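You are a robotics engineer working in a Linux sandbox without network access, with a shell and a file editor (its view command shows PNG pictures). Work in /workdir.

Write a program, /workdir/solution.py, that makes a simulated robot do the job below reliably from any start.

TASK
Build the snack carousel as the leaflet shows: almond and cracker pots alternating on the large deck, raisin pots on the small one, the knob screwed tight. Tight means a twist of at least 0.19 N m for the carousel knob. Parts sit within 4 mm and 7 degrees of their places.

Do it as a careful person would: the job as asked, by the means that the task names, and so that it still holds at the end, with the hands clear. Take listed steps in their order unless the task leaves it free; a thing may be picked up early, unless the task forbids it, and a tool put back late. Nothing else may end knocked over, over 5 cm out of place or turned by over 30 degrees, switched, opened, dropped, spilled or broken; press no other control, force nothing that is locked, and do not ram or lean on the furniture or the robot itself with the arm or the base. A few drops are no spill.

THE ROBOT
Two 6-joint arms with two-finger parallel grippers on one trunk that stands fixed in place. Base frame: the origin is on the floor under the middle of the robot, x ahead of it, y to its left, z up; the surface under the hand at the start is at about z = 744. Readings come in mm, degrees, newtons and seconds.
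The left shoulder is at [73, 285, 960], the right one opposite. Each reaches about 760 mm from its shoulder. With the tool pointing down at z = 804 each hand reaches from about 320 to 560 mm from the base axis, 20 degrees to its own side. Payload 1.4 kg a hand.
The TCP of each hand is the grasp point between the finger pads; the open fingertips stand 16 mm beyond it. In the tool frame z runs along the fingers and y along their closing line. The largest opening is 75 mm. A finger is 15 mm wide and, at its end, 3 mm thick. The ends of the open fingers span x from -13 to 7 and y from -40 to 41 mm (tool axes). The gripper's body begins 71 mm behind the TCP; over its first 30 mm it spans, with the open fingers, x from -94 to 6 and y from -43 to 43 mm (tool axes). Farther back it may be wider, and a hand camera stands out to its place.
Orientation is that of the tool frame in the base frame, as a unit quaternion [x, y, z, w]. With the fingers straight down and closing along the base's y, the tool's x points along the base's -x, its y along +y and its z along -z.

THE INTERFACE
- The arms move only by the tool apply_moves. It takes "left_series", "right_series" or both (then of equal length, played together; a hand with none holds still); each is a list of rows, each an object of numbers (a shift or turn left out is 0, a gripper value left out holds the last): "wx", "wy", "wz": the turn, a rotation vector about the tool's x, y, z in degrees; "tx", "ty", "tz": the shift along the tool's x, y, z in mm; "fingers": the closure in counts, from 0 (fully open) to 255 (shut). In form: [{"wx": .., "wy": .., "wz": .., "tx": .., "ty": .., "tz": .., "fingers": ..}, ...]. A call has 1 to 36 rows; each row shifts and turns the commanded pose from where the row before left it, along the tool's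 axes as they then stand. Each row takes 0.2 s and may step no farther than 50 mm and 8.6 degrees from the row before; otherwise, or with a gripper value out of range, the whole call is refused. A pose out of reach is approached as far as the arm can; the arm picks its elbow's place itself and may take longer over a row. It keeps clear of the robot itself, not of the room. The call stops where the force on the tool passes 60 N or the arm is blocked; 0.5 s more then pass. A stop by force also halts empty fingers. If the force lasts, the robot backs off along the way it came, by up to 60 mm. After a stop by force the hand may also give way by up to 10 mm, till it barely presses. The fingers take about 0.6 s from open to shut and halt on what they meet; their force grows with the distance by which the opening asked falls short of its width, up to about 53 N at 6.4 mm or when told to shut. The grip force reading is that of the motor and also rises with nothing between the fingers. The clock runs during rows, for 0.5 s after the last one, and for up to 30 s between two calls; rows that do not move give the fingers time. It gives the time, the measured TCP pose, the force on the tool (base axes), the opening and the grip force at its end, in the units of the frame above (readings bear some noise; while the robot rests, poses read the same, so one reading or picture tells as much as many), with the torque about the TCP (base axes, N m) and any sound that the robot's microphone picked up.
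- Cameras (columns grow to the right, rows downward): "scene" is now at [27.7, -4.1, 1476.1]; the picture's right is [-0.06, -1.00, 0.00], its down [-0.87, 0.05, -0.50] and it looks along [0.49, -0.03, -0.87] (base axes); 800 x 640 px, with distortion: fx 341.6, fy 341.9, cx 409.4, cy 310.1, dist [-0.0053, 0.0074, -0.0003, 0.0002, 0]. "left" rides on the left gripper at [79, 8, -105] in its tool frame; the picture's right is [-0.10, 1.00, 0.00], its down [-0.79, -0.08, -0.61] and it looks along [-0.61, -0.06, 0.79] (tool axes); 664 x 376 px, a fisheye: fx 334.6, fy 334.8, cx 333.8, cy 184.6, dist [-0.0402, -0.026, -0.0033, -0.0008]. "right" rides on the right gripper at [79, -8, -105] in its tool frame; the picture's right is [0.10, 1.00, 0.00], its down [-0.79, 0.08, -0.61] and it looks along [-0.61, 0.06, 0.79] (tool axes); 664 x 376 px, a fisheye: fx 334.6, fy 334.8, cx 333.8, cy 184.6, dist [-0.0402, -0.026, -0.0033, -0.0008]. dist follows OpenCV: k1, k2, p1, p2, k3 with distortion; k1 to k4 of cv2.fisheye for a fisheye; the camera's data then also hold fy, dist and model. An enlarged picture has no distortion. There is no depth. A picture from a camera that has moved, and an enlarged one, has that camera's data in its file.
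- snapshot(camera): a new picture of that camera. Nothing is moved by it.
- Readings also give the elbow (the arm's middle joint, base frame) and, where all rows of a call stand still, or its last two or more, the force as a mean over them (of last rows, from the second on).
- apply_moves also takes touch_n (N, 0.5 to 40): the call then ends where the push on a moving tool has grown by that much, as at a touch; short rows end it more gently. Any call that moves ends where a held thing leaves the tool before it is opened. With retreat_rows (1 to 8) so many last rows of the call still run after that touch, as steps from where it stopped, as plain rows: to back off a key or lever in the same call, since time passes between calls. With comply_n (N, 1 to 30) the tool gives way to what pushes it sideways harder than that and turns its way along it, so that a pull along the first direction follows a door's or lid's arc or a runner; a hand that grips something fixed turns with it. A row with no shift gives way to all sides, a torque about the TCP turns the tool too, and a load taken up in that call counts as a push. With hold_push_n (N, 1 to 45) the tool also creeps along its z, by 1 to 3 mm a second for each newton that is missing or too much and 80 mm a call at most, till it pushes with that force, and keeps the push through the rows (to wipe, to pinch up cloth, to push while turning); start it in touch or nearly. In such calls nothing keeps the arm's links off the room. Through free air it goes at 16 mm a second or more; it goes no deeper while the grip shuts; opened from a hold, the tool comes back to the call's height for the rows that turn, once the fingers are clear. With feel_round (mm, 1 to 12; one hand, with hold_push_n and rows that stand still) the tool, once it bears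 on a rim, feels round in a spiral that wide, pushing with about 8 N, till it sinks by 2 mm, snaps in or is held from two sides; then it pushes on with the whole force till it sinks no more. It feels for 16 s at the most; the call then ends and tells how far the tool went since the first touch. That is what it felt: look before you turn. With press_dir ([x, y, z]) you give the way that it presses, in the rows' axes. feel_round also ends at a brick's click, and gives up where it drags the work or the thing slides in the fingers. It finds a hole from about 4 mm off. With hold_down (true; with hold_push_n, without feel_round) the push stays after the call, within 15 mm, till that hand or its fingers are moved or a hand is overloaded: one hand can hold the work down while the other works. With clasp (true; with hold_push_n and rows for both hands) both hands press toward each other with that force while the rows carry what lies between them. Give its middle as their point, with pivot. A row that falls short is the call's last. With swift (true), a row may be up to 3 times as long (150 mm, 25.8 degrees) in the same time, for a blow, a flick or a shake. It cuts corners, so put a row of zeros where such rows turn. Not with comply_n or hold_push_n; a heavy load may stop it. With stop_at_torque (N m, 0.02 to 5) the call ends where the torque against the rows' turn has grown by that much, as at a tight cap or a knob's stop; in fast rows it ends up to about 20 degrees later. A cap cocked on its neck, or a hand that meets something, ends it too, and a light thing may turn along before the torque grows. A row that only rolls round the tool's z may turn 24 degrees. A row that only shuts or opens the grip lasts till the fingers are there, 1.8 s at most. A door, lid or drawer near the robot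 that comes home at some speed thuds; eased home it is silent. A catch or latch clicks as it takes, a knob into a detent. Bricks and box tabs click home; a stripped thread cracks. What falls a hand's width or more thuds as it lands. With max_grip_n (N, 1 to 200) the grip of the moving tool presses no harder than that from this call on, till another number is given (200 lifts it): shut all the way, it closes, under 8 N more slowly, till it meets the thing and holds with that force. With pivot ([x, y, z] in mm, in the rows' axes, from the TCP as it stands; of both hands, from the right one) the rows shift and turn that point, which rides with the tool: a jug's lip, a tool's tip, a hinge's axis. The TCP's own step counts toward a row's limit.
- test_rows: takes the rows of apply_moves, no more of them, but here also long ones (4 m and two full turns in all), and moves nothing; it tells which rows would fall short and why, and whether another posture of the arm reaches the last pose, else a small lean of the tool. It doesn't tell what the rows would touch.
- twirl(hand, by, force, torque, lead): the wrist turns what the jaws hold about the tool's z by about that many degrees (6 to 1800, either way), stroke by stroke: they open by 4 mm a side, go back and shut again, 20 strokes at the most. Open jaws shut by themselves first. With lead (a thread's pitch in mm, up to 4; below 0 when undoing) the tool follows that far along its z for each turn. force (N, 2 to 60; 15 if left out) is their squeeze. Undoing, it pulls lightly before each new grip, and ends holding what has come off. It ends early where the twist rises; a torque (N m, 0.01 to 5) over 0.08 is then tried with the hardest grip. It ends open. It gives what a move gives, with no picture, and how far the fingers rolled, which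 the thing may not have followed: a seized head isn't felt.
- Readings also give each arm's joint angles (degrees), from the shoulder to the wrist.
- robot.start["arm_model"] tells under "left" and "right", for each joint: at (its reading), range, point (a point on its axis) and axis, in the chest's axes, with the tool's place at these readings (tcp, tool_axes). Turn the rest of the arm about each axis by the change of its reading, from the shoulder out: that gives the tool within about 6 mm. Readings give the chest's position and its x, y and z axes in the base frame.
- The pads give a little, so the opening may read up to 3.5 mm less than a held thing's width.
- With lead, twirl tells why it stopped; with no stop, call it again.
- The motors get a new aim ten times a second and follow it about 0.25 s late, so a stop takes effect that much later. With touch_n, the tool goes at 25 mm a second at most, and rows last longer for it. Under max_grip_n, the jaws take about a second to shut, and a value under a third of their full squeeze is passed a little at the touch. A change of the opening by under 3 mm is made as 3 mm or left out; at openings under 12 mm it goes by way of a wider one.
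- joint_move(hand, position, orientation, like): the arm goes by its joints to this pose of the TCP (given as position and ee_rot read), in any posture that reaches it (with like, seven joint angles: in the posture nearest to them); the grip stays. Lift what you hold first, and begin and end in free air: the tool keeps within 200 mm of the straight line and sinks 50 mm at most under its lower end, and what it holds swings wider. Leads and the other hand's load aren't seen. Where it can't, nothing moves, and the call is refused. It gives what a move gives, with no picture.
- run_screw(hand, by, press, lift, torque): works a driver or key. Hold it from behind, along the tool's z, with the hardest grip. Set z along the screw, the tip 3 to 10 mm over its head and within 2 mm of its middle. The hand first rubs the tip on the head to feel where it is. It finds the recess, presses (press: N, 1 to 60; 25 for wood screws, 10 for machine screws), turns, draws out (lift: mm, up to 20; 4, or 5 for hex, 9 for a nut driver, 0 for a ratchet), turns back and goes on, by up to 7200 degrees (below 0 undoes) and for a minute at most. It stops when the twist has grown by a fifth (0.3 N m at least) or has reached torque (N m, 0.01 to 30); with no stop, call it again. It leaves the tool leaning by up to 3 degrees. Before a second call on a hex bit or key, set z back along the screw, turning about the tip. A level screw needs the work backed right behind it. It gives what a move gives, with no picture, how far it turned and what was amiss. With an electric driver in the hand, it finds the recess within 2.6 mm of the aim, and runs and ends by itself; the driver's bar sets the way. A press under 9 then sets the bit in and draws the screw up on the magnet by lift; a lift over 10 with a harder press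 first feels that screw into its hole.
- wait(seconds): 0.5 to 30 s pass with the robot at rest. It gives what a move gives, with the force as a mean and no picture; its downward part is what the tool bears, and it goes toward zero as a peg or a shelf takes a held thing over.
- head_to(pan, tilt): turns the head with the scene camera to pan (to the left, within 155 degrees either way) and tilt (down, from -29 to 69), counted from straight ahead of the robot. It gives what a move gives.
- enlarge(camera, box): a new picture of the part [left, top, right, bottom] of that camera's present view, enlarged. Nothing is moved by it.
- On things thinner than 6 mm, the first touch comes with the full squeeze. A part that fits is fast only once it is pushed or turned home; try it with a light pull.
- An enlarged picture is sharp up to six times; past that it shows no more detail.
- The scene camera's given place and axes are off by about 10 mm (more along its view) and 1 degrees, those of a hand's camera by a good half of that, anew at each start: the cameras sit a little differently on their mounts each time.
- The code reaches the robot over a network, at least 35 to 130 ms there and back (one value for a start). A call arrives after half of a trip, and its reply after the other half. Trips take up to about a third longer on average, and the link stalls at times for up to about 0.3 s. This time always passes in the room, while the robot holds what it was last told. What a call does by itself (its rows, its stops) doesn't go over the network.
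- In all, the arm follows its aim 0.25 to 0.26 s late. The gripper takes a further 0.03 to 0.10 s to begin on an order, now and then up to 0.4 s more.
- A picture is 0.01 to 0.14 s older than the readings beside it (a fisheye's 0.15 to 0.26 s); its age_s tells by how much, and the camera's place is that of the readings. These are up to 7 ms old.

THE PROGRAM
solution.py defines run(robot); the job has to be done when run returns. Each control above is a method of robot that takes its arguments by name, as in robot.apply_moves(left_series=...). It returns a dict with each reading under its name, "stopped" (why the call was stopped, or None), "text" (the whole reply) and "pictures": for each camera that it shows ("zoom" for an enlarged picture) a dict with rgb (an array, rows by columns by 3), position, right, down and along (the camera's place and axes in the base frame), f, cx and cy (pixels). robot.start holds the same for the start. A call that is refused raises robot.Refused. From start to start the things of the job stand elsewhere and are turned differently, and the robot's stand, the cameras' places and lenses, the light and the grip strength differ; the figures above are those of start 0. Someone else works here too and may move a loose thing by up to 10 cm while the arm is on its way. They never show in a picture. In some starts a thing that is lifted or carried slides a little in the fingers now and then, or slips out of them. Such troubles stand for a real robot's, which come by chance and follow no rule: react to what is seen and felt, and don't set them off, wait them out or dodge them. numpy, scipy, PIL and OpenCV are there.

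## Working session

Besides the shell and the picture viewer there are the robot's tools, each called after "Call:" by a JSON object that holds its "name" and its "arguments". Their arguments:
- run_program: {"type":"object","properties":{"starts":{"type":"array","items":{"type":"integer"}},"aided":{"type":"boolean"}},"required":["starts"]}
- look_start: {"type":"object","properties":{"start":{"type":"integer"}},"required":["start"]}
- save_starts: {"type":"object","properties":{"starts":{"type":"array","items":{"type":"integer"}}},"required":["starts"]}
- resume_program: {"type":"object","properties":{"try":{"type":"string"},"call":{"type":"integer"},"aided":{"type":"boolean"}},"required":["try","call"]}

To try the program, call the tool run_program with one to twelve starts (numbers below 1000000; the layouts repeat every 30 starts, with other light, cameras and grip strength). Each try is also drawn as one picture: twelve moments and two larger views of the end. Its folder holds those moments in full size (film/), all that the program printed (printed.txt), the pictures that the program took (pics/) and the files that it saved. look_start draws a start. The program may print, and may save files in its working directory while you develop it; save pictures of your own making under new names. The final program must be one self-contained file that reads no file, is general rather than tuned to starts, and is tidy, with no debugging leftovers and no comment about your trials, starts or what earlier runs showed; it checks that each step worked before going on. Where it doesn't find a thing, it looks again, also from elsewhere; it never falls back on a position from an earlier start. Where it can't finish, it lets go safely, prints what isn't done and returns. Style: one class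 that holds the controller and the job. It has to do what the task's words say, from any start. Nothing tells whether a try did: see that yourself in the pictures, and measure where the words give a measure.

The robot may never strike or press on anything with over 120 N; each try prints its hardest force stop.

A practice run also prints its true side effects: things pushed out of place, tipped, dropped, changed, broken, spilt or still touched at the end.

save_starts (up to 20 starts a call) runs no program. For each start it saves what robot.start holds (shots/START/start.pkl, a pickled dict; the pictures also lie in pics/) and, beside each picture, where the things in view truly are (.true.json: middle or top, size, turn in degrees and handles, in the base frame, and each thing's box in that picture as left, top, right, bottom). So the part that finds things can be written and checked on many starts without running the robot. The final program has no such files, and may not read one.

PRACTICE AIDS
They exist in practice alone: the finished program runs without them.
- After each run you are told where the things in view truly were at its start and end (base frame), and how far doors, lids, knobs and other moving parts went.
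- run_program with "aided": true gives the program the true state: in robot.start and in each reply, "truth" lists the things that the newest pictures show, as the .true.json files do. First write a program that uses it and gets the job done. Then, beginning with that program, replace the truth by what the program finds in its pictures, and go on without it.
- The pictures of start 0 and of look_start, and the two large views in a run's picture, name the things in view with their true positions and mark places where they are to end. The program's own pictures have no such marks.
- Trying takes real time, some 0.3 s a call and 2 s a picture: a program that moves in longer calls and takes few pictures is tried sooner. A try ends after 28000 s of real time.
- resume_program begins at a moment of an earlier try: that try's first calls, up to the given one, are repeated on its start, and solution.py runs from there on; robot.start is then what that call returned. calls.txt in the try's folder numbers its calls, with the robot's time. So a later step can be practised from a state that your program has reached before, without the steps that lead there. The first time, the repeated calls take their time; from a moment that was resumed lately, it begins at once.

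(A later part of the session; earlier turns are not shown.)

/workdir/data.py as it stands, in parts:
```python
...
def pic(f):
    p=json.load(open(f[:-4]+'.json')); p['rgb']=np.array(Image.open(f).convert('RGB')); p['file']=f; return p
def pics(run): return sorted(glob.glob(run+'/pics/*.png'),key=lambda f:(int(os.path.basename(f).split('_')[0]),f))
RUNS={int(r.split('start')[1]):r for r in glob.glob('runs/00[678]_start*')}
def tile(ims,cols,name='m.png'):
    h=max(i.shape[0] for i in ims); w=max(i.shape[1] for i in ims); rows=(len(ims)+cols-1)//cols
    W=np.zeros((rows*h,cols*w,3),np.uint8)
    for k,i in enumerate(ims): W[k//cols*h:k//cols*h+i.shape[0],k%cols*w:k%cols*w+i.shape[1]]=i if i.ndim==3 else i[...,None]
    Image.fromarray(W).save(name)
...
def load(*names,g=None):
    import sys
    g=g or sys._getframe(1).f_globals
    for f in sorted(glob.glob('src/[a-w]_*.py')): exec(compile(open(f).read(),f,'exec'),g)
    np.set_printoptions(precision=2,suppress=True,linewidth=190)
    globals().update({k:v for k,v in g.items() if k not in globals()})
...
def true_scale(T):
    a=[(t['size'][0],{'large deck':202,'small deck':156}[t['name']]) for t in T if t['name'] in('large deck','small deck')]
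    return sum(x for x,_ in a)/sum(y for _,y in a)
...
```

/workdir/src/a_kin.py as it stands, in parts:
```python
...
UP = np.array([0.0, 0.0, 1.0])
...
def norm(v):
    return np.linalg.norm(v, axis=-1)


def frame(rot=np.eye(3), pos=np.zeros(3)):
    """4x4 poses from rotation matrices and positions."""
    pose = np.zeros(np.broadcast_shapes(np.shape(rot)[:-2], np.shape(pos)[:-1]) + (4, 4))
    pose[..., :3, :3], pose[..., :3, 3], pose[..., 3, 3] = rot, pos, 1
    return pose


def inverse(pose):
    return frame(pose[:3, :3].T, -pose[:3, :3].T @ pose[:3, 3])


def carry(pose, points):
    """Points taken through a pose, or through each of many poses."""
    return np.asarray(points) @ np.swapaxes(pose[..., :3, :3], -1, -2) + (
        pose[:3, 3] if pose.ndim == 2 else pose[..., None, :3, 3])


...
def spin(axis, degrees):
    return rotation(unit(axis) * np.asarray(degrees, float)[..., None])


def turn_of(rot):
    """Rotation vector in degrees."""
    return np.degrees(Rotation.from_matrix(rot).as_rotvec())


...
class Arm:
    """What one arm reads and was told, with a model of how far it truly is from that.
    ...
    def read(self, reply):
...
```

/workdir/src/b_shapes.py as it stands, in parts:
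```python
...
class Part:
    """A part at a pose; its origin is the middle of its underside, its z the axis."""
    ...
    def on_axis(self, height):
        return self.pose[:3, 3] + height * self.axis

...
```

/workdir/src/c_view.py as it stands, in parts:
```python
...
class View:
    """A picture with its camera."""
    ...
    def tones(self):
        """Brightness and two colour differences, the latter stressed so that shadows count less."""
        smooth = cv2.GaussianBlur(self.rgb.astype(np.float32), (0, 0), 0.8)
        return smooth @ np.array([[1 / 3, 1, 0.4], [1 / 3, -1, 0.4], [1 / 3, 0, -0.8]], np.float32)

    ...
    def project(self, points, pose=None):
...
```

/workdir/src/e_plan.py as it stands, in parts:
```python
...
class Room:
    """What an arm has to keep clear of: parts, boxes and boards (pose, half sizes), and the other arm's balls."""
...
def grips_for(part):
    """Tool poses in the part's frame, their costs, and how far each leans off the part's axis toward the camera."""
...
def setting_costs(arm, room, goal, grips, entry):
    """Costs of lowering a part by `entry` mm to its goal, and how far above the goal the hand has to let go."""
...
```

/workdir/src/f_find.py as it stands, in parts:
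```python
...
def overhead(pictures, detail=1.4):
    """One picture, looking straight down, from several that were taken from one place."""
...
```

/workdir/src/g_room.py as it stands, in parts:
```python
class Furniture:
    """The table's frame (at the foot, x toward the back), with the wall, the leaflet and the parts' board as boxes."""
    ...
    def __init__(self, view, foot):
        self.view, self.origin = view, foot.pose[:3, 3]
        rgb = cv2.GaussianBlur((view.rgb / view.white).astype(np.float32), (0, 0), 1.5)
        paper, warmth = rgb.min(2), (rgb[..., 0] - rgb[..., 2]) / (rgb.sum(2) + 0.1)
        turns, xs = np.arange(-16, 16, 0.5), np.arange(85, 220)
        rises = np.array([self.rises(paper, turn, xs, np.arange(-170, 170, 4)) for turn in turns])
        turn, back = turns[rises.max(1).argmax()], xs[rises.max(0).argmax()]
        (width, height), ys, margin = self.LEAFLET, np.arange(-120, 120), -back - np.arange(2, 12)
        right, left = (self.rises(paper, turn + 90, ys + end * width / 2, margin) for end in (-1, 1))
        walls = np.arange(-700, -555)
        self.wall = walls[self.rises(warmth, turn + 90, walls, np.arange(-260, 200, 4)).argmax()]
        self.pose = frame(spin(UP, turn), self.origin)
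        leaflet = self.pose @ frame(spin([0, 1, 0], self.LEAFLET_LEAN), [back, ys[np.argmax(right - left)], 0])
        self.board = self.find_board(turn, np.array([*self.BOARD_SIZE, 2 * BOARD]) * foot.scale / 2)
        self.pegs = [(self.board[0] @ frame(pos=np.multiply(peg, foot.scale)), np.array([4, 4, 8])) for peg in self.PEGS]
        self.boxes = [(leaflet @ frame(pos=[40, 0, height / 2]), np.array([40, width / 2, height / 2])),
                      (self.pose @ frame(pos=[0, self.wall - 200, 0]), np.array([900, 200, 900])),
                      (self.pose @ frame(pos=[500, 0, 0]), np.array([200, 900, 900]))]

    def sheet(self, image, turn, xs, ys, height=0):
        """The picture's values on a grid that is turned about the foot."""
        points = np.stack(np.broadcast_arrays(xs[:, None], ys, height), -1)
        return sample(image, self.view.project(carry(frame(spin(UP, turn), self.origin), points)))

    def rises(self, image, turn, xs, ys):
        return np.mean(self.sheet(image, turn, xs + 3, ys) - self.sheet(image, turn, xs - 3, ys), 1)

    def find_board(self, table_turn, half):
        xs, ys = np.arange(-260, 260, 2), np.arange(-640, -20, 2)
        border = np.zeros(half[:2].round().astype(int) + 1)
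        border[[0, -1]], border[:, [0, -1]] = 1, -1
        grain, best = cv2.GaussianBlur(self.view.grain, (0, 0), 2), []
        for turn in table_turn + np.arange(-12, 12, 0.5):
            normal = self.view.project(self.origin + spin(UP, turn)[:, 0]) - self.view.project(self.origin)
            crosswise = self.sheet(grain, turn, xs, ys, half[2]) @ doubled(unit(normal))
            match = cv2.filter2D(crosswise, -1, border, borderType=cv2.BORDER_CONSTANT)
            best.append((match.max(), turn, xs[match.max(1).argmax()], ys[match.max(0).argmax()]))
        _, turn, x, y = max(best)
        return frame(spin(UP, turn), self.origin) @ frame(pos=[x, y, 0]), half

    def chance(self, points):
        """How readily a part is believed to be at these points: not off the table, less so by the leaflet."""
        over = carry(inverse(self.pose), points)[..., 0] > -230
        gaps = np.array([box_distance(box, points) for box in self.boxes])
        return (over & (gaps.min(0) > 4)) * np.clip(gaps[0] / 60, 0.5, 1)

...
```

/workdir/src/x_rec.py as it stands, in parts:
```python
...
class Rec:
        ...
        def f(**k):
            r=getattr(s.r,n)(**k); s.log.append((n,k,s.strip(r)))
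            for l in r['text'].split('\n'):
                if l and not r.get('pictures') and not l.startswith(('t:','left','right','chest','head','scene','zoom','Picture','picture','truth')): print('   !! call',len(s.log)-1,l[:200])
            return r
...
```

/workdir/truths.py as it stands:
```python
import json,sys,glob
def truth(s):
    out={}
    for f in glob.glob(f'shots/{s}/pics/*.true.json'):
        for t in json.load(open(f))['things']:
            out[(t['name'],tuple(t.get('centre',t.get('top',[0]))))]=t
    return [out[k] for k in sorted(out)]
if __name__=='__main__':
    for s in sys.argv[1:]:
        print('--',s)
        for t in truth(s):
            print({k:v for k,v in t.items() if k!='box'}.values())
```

```bash
cd /workdir && cat > t2.py <<'E'
from data import *; load(); import time,sys
C=pickle.load(open('cols.pkl','rb')); FE=pickle.load(open('feet.pkl','rb'))
for s in sorted(RUNS,key=lambda s:norm(FE[s][:2,3]-[73,-285]))[::3]:
    st=pickle.load(open(f'shots/{s}/start.pkl','rb')); A={h:Arm(h,st) for h in('left','right')}; sc=true_scale(truth(s))
    v=overhead([pic(f) for f in pics(RUNS[s])[4:8]]); v0=View(pic(pics(RUNS[s])[4])); v.pose=C[s]['head']@inverse(v0.pose)@v.pose
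    foot=Part('foot',FE[s],sc); U=Furniture(v,foot); on=lambda k,z,r=0,a=0:Part(k,frame(pos=foot.on_axis(z*sc)+r*sc*spin(UP,a)[:,0]),sc)
    room=lambda P:Room(P,U.boxes+[(frame(pos=[60, 0, 875]), np.array([100, 420, 20]))],[],(np.array([[0,2000,0.]]),np.array([1.])))
    print(s,foot.pose[:2,3].round(),'%.2f'%sc); t=time.time()
    for k,z,r,P in(('almond pot',40,70,[foot,on('large deck',32)]),('raisin pot',118,50,[foot,on('small deck',110)])):
        o=''
        for a in range(0,360,45):
            goal=on(k,z,r,a); g,c,l=grips_for(goal); u=(np.abs(l)<=60)&(c==0); R=room(P+[on(k,z,r,a+d) for d in((60,120,180,240,300) if r==70 else (120,240))])
            x=setting_costs(A['right'],R,goal,g[u],6)[0].min(1); o+=' %d:%.1f(%d;%d)'%(a,x.min(),l[u][x.argmin()],(x<4).sum())
        print('   ',k[0],o)
    goal=on('knob',171.4); g,c,l=grips_for(goal); u=(np.abs(l)<=60)&(c==0)&(l%10==0); R=room([foot,on('small deck',110)]+[on('raisin pot',118,50,a) for a in(0,120,240)])
    for h in A: x=setting_costs(A[h],R,goal,g[u],0)[0]; print('    knob',h,(np.isfinite(x).sum(1)*7.5).astype(int))
print(A['right'].kinematics.limits.T,time.time()-t)
E
python3 t2.py
```

```text
29 [ 465. -104.] 1.03
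    a  0:0.8(-50;15) 45:0.9(-50;15) 90:0.7(-45;25) 135:0.6(10;25) 180:0.6(-50;25) 225:0.6(-50;25) 270:0.6(-50;25) 315:0.7(-45;25)
    r  0:0.5(-45;22) 45:0.5(-45;21) 90:0.5(-45;24) 135:0.4(45;25) 180:0.5(-60;25) 225:0.5(-60;25) 270:0.4(45;25) 315:0.5(-45;25)
    knob left [127 112  82   0   0   0   0   0   0   0   0  15  15]
    knob right [157 165 165 165 165 135  15  52  60  60  60  60  60]
21 [461. -19.] 0.97
    a  0:0.9(-60;10) 45:1.1(-60;11) 90:0.9(-45;11) 135:0.8(-60;25) 180:0.7(-50;25) 225:0.7(-50;25) 270:0.7(-50;25) 315:0.8(-45;25)
    r  0:0.5(-50;18) 45:0.5(-50;9) 90:0.6(-50;20) 135:0.5(45;24) 180:0.5(-60;25) 225:0.5(-60;25) 270:0.5(-60;25) 315:0.6(-45;22)
    knob left [150 142 135 112   0   0   0   0  30  30  37  45  45]
    knob right [150 150 150 150 120   0   0  22  45  52  52  52  45]
0 [461.  18.] 0.95
    a  0:1.0(-55;8) 45:1.3(-30;5) 90:0.9(-45;8) 135:0.8(-60;24) 180:0.7(-50;25) 225:0.7(-50;19) 270:0.7(-50;25) 315:0.9(-45;22)
    r  0:0.6(-50;16) 45:0.6(-50;7) 90:0.6(-50;17) 135:0.6(-60;21) 180:0.5(-60;25) 225:0.5(-60;25) 270:0.5(-60;24) 315:0.7(60;20)
    knob left [150 157 150 150 120   0   0  30  37  52  52  52  45]
    knob right [150 142 142 120  37   0   0   0  30  30  37  45  45]
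16 [463.  25.] 1.01
    a  0:0.9(-50;7) 45:1.5(-30;4) 90:0.8(-45;8) 135:0.7(-45;23) 180:0.6(-50;25) 225:0.6(-50;18) 270:0.7(-50;25) 315:0.8(-45;21)
    r  0:0.6(-45;13) 45:0.5(-45;7) 90:0.6(-45;15) 135:0.5(55;20) 180:0.5(-60;24) 225:0.5(-60;25) 270:0.5(-60;23) 315:0.7(-60;19)
    knob left [150 150 150 150 105   0   0  15  45  45  52  52  37]
    knob right [142 142 127 105   0   0   0   0  15  30  30  37  37]
1 [496.  -2.] 1.01
    a  0:0.9(-60;7) 45:1.8(-60;3) 90:0.8(-45;8) 135:0.8(-45;23) 180:0.6(-50;25) 225:0.6(-50;25) 270:0.7(-50;25) 315:0.8(-45;19)
    r  0:0.6(-45;13) 45:0.6(-45;6) 90:0.6(-45;14) 135:0.5(-60;19) 180:0.5(-60;23) 225:0.5(-60;24) 270:0.5(-60;22) 315:0.8(60;17)
    knob left [135 135 120  90   0   0   0   0   7  30  30  30  30]
    knob right [142 135 120  90   0   0   0   0   7  30  30  37  30]
14 [467.  50.] 0.98
    a  0:0.9(-60;7) 45:2.4(-35;1) 90:0.9(-60;7) 135:0.8(-45;20) 180:0.7(-50;25) 225:0.7(-50;17) 270:0.7(-50;25) 315:0.8(-45;19)
    r  0:0.6(-50;11) 45:0.6(-50;6) 90:0.6(-50;13) 135:0.6(-60;17) 180:0.5(-60;22) 225:0.5(-60;23) 270:0.5(-60;22) 315:0.7(-60;16)
    knob left [157 157 157 157 142   0   0  37  45  52  52  45  45]
    knob right [135 135 120  75   0   0   0   0   7  30  30  30  30]
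24 [536. -22.] 0.97
    a  0:1.0(-60;5) 45:2.1(-60;1) 90:0.9(-60;7) 135:0.8(-60;20) 180:0.7(-50;25) 225:0.7(-50;25) 270:0.8(-60;23) 315:0.9(-45;13)
    r  0:0.6(-50;8) 45:0.6(-50;5) 90:0.7(-50;12) 135:0.6(-60;17) 180:0.5(-60;21) 225:0.5(-60;22) 270:0.5(-60;19) 315:1.0(60;14)
    knob left [120 105  75   0   0   0   0   0   0   0   7   0  15]
    knob right [127 127  97  52   0   0   0   0   0   7  15  30  30]
13 [519.  31.] 1.03
    a  0:1.0(-60;4) 45:inf(-60;0) 90:0.9(-55;5) 135:0.7(-45;17) 180:0.6(-50;24) 225:0.6(-50;22) 270:0.7(-55;22) 315:0.8(-45;13)
    r  0:0.6(-50;5) 45:0.6(-50;5) 90:0.8(-55;6) 135:0.6(-60;15) 180:0.5(-60;19) 225:0.5(-60;20) 270:0.5(-60;17) 315:0.9(-60;10)
    knob left [142 127 112  82   0   0   0   0   0  15  30  30  30]
    knob right [127 112  82   0   0   0   0   0   0   0   7  15  15]
10 [598. -22.] 0.96
    a  0:inf(-60;0) 45:inf(-60;0) 90:1.0(-60;4) 135:0.9(-60;10) 180:0.7(-50;20) 225:0.7(-50;20) 270:0.8(-60;14) 315:1.0(-55;5)
    r  0:0.8(-55;3) 45:0.7(-55;3) 90:1.1(-60;4) 135:0.6(-60;8) 180:0.5(-60;14) 225:0.5(-60;15) 270:0.6(-60;10) 315:1.1(-60;4)
    knob left [97 67  0  0  0  0  0  0  0  0  0  0  0]
    knob right [105  90  22   0   0   0   0   0   0   0   0   0   0]
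20 [540.  84.] 1.08
    a  0:1.7(-60;2) 45:inf(-60;0) 90:1.0(-60;3) 135:0.7(-45;7) 180:0.6(-60;17) 225:0.6(-50;13) 270:0.7(-60;16) 315:0.8(-50;5)
    r  0:1.2(-55;2) 45:1.0(-55;2) 90:1.1(-60;2) 135:0.8(-60;5) 180:0.4(-60;12) 225:0.4(-60;13) 270:0.5(-60;8) 315:0.9(-60;4)
    knob left [142 127 112  75   0   0   0   0   0  15  30  30  22]
    knob right [97 67  0  0  0  0  0  0  0  0  0  0  0]
[[-148.  -88.    2.  -88.    2. -118.]
 [ 173.  118.  175.   88.  178.  118.]] 0.40833091735839844
```

```bash
cd /workdir
cat > t2.py <<'E'
from data import *; load(); import time,sys
C=pickle.load(open('cols.pkl','rb')); FE=pickle.load(open('feet.pkl','rb')); ims=[]
for s in sorted(RUNS):
    sc=true_scale(truth(s)); v=overhead([pic(f) for f in pics(RUNS[s])[4:8]]); v0=View(pic(pics(RUNS[s])[4])); v.pose=C[s]['head']@inverse(v0.pose)@v.pose
    U=Furniture(v,Part('foot',FE[s],sc)); xs=np.arange(-300,-170); r=U.rises(np.log(v.tones[...,0]+5),turn_of(U.pose[:3,:3])[2],xs,np.arange(-300,300,4)); print((s,int(xs[r.argmax()]),int(U.wall)),end=' ')
    if s%5==0:
        w=View(pic(pics(RUNS[s])[3])); w.pose=C[s]['head']; im=w.rgb.copy(); b,h=U.boxes[0]
        cv2.polylines(im,[w.project(carry(b,h*[[-1,-1,-1],[-1,1,-1],[-1,1,1],[-1,-1,1]])).round().astype(np.int32)],True,(255,0,0))
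        cv2.polylines(im,[w.project(carry(U.pose,[[-230,-600,0],[300,-600,0],[300,600,0],[-230,600,0]])).round().astype(np.int32)],True,(255,0,0)); ims.append(im[60:480,60:740])
tile(ims,3)
E
python3 t2.py
```

```text
(0, -204, -600) (1, -222, -600) (2, -230, -592) (3, -256, -599) (4, -223, -599) (5, -199, -599) (6, -242, -599) (7, -266, -598) (8, -275, -598) (9, -204, -600) (10, -241, -600) (11, -270, -600) (12, -201, -596) (13, -254, -603) (14, -219, -602) (15, -205, -599) (16, -202, -601) (18, -201, -600) (19, -186, -599) (20, -292, -601) (21, -207, -599) (22, -252, -599) (23, -212, -607) (24, -257, -600) (25, -221, -600) (26, -256, -599) (27, -251, -596) (29, -232, -599) 
```

View /workdir/m.png

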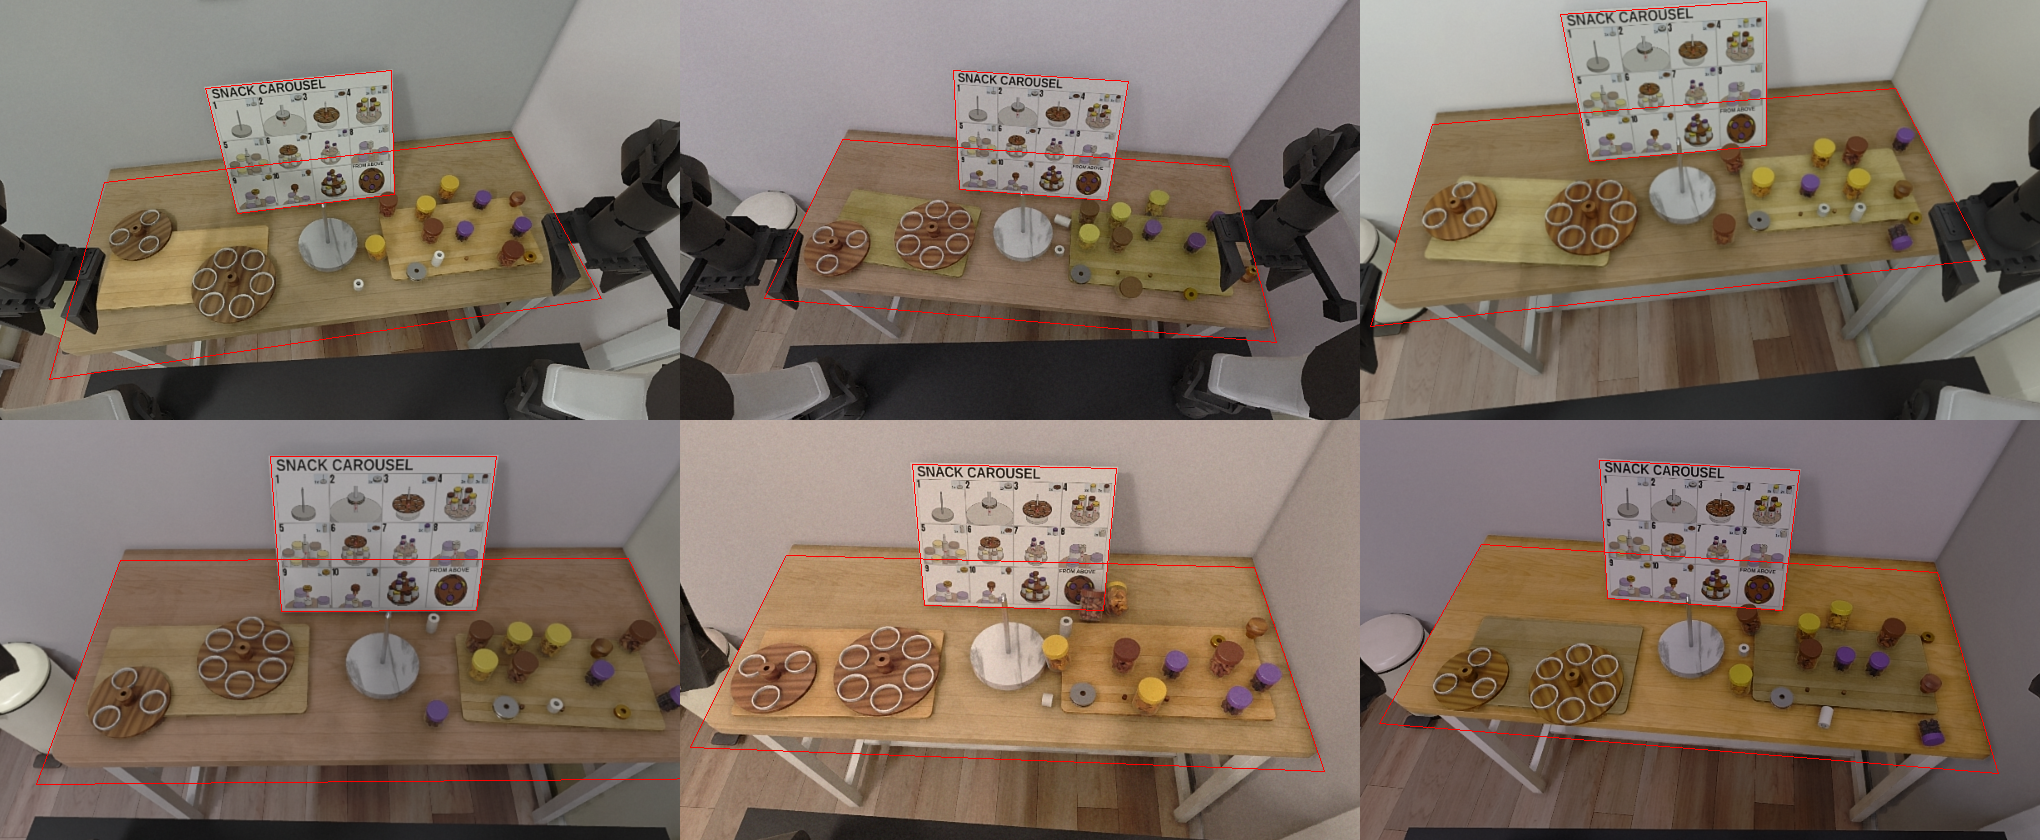

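```bash
cd /workdir && python3 - <<'E'
s=open('/workdir/src/g_room.py').read()
s=s.replace('''        self.pose = frame(spin(UP, turn), self.origin)
''','''        fronts = np.arange(-168, -245, -1)
        steps = norm(self.rises(rgb, turn, fronts, np.arange(-400, 400, 4)))
        self.front = fronts[np.argmax(steps > 0.5 * steps.max())] + 4
        self.pose = frame(spin(UP, turn), self.origin)
        self.table = self.pose @ frame(pos=[self.front + 900, 0, -400]), np.array([900, 900, 400])
''').replace("[..., 0] > -230","[..., 0] > self.front - 30")
open('/workdir/src/g_room.py','w').write(s)
E
cat > t2.py <<'E'
from data import *; load(); import time,sys
C=pickle.load(open('cols.pkl','rb')); FE=pickle.load(open('feet.pkl','rb')); ims=[]
for s in sorted(RUNS):
    sc=true_scale(truth(s)); v=overhead([pic(f) for f in pics(RUNS[s])[4:8]]); v0=View(pic(pics(RUNS[s])[4])); v.pose=C[s]['head']@inverse(v0.pose)@v.pose
    U=Furniture(v,Part('foot',FE[s],sc)); im=U.sheet(v.rgb,turn_of(U.pose[:3,:3])[2],np.arange(-140,-260,-1),np.arange(100,-100,-1)).clip(0,255).astype(np.uint8); im[-140-U.front,::3]=(0,255,255); ims.append(im); print(U.front,end=' ')
tile(ims,7)
E
python3 t2.py
```

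```text
-174 -188 -215 -191 -191 -166 -186 -197 -188 -187 -187 -186 -179 -185 -189 -195 -170 -184 -178 -198 -176 -186 -183 -187 -197 -186 -190 -189 
```

View /workdir/m.png

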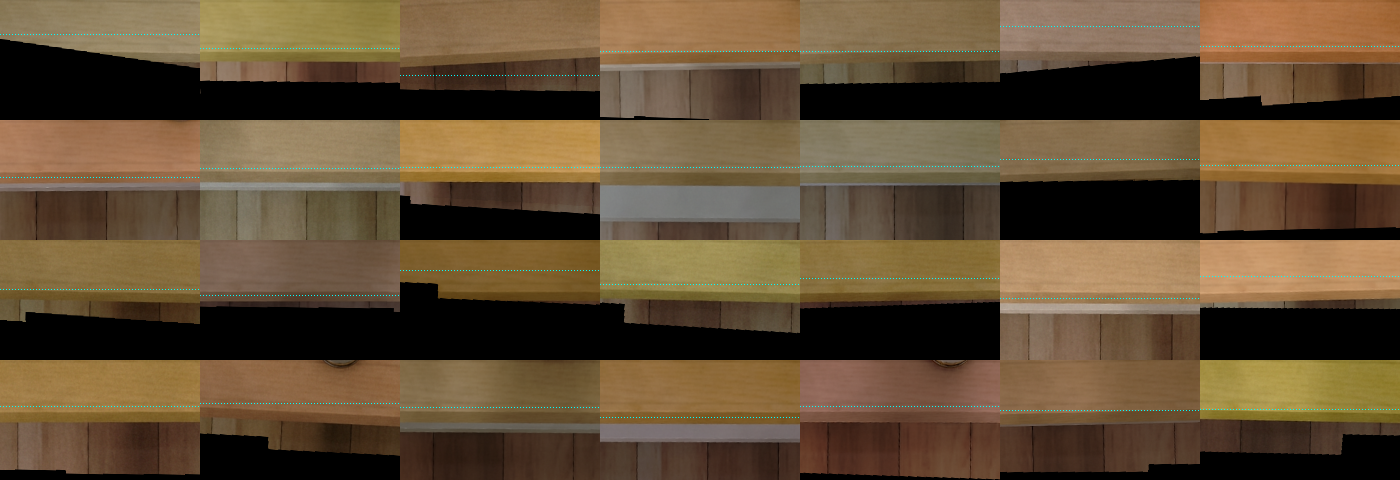

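```bash
cd /workdir && python3 - <<'E'
s=open('/workdir/src/g_room.py').read()
a=s.index('        paper, warmth ='); b=s.index('        self.board = self.find_board')
s=s[:a]+'''        rgb[view.blocked > 0] = np.nan
        paper, warmth = rgb.min(2), (rgb[..., 0] - rgb[..., 2]) / (rgb.sum(2) + 0.1)
        turn, back = self.line(paper, 0, np.arange(85, 220), np.arange(-170, 170, 4))
        (width, height), ys, margin = self.LEAFLET, np.arange(-120, 120), -back - np.arange(2, 12)
        right, left = (self.rises(paper, turn + 90, ys + end * width / 2, margin) for end in (-1, 1))
        leaflet = self.frame(turn) @ frame(spin([0, 1, 0], self.LEAFLET_LEAN), [back, ys[np.argmax(right - left)], 0])
        turn, self.wall = self.line(warmth, 90, np.arange(-700, -560), np.arange(-190, 280, 4))
        turn, fronts = turn - 90, np.arange(-175, -225, -1)
        steps = norm(self.rises(rgb, turn, fronts, np.arange(-400, 400, 4)))
        self.front = fronts[np.argmax(steps > 0.5 * steps.max())] + 3
        self.pose = self.frame(turn)
        self.table = self.pose @ frame(pos=[self.front + 890, 0, -400]), np.array([900, 900, 400])
'''+s[b:]
s=s.replace('''    def sheet(''','''    def frame(self, turn):
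        return frame(spin(UP, turn), self.origin)

    def sheet(''').replace("carry(frame(spin(UP, turn), self.origin), points)","carry(self.frame(turn), points)").replace("return frame(spin(UP, turn), self.origin) @","return self.frame(turn) @")
s=s.replace('''        return np.mean(self.sheet(image, turn, xs + 3, ys) - self.sheet(image, turn, xs - 3, ys), 1)
''','''        return np.nansum(self.sheet(image, turn, xs + 3, ys) - self.sheet(image, turn, xs - 3, ys), 1)

    def line(self, image, turn, xs, ys):
        """Turn and place of the line across which the picture's values rise most."""
        turns = turn + np.arange(-16, 16, 0.5)
        rises = np.array([self.rises(image, turn, xs, ys) for turn in turns])
        return turns[rises.max(1).argmax()], xs[rises.max(0).argmax()]
''').replace("frame(pos=[500, 0, 0]), np.array([200","frame(pos=[520, 0, 0]), np.array([200")
open('/workdir/src/g_room.py','w').write(s)
E
sed -i 's/print(U.front,end=" ")//; s/print(U.front,end=. .)/print(U.front,U.wall,end="|")/' t2.py; python3 t2.py
```

```text
-186 -599|-187 -600|-187 -599|-188 -600|-187 -599|-186 -598|-188 -600|-198 -599|-189 -598|-188 -600|-188 -600|-187 -600|-186 -600|-188 -601|-187 -601|-186 -599|-186 -601|-186 -599|-186 -599|-199 -601|-186 -600|-187 -600|-187 -599|-188 -599|-198 -600|-187 -599|-187 -599|-186 -598|
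```

```bash
cd /workdir && ls && ls src runs && wc -l src/*.py
```

```text
armfit.py
ba.py
cols.pkl
cols.py
data.py
ed.py
ekftest.py
feet.pkl
findtest.py
fingerfit.py
fitall.py
fits.pkl
fits2.pkl
fits3.pkl
m.png
m2.png
mk.py
mock.py
mont.py
mounts.pkl
pics
plot.py
runs
shots
solution.py
src
start0
stats.py
t.py
t2.py
truths.py
runs:
002_start0
004_start9
005_start0
006_start0
006_start1
006_start10
006_start11
006_start2
006_start3
006_start4
006_start5
006_start6
006_start7
006_start8
006_start9
007_start12
007_start13
007_start14
007_start16
007_start18
007_start20
007_start22
007_start23
007_start24
007_start25
007_start26
007_start27
008_start15
008_start19
008_start21
008_start29
009_start19
010_start19
010_start4
010_start7
011_start19
012_start19
013_start19
014_start19

src:
a_kin.py
b_shapes.py
c_view.py
d_estimate.py
e_plan.py
f_find.py
g_room.py
w_job.py
x1.py
x2.py
x3.py
x4.py
x5.py
x6.py
x_19.py
x_common.py
x_rec.py
x_view.py
   274 src/a_kin.py
   212 src/b_shapes.py
   221 src/c_view.py
   134 src/d_estimate.py
   220 src/e_plan.py
   179 src/f_find.py
   204 src/g_room.py
   433 src/w_job.py
    15 src/x1.py
    21 src/x2.py
    26 src/x3.py
    32 src/x4.py
    18 src/x5.py
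    72 src/x6.py
     2 src/x_19.py
    33 src/x_common.py
    47 src/x_rec.py
    24 src/x_view.py
  2167 total
```

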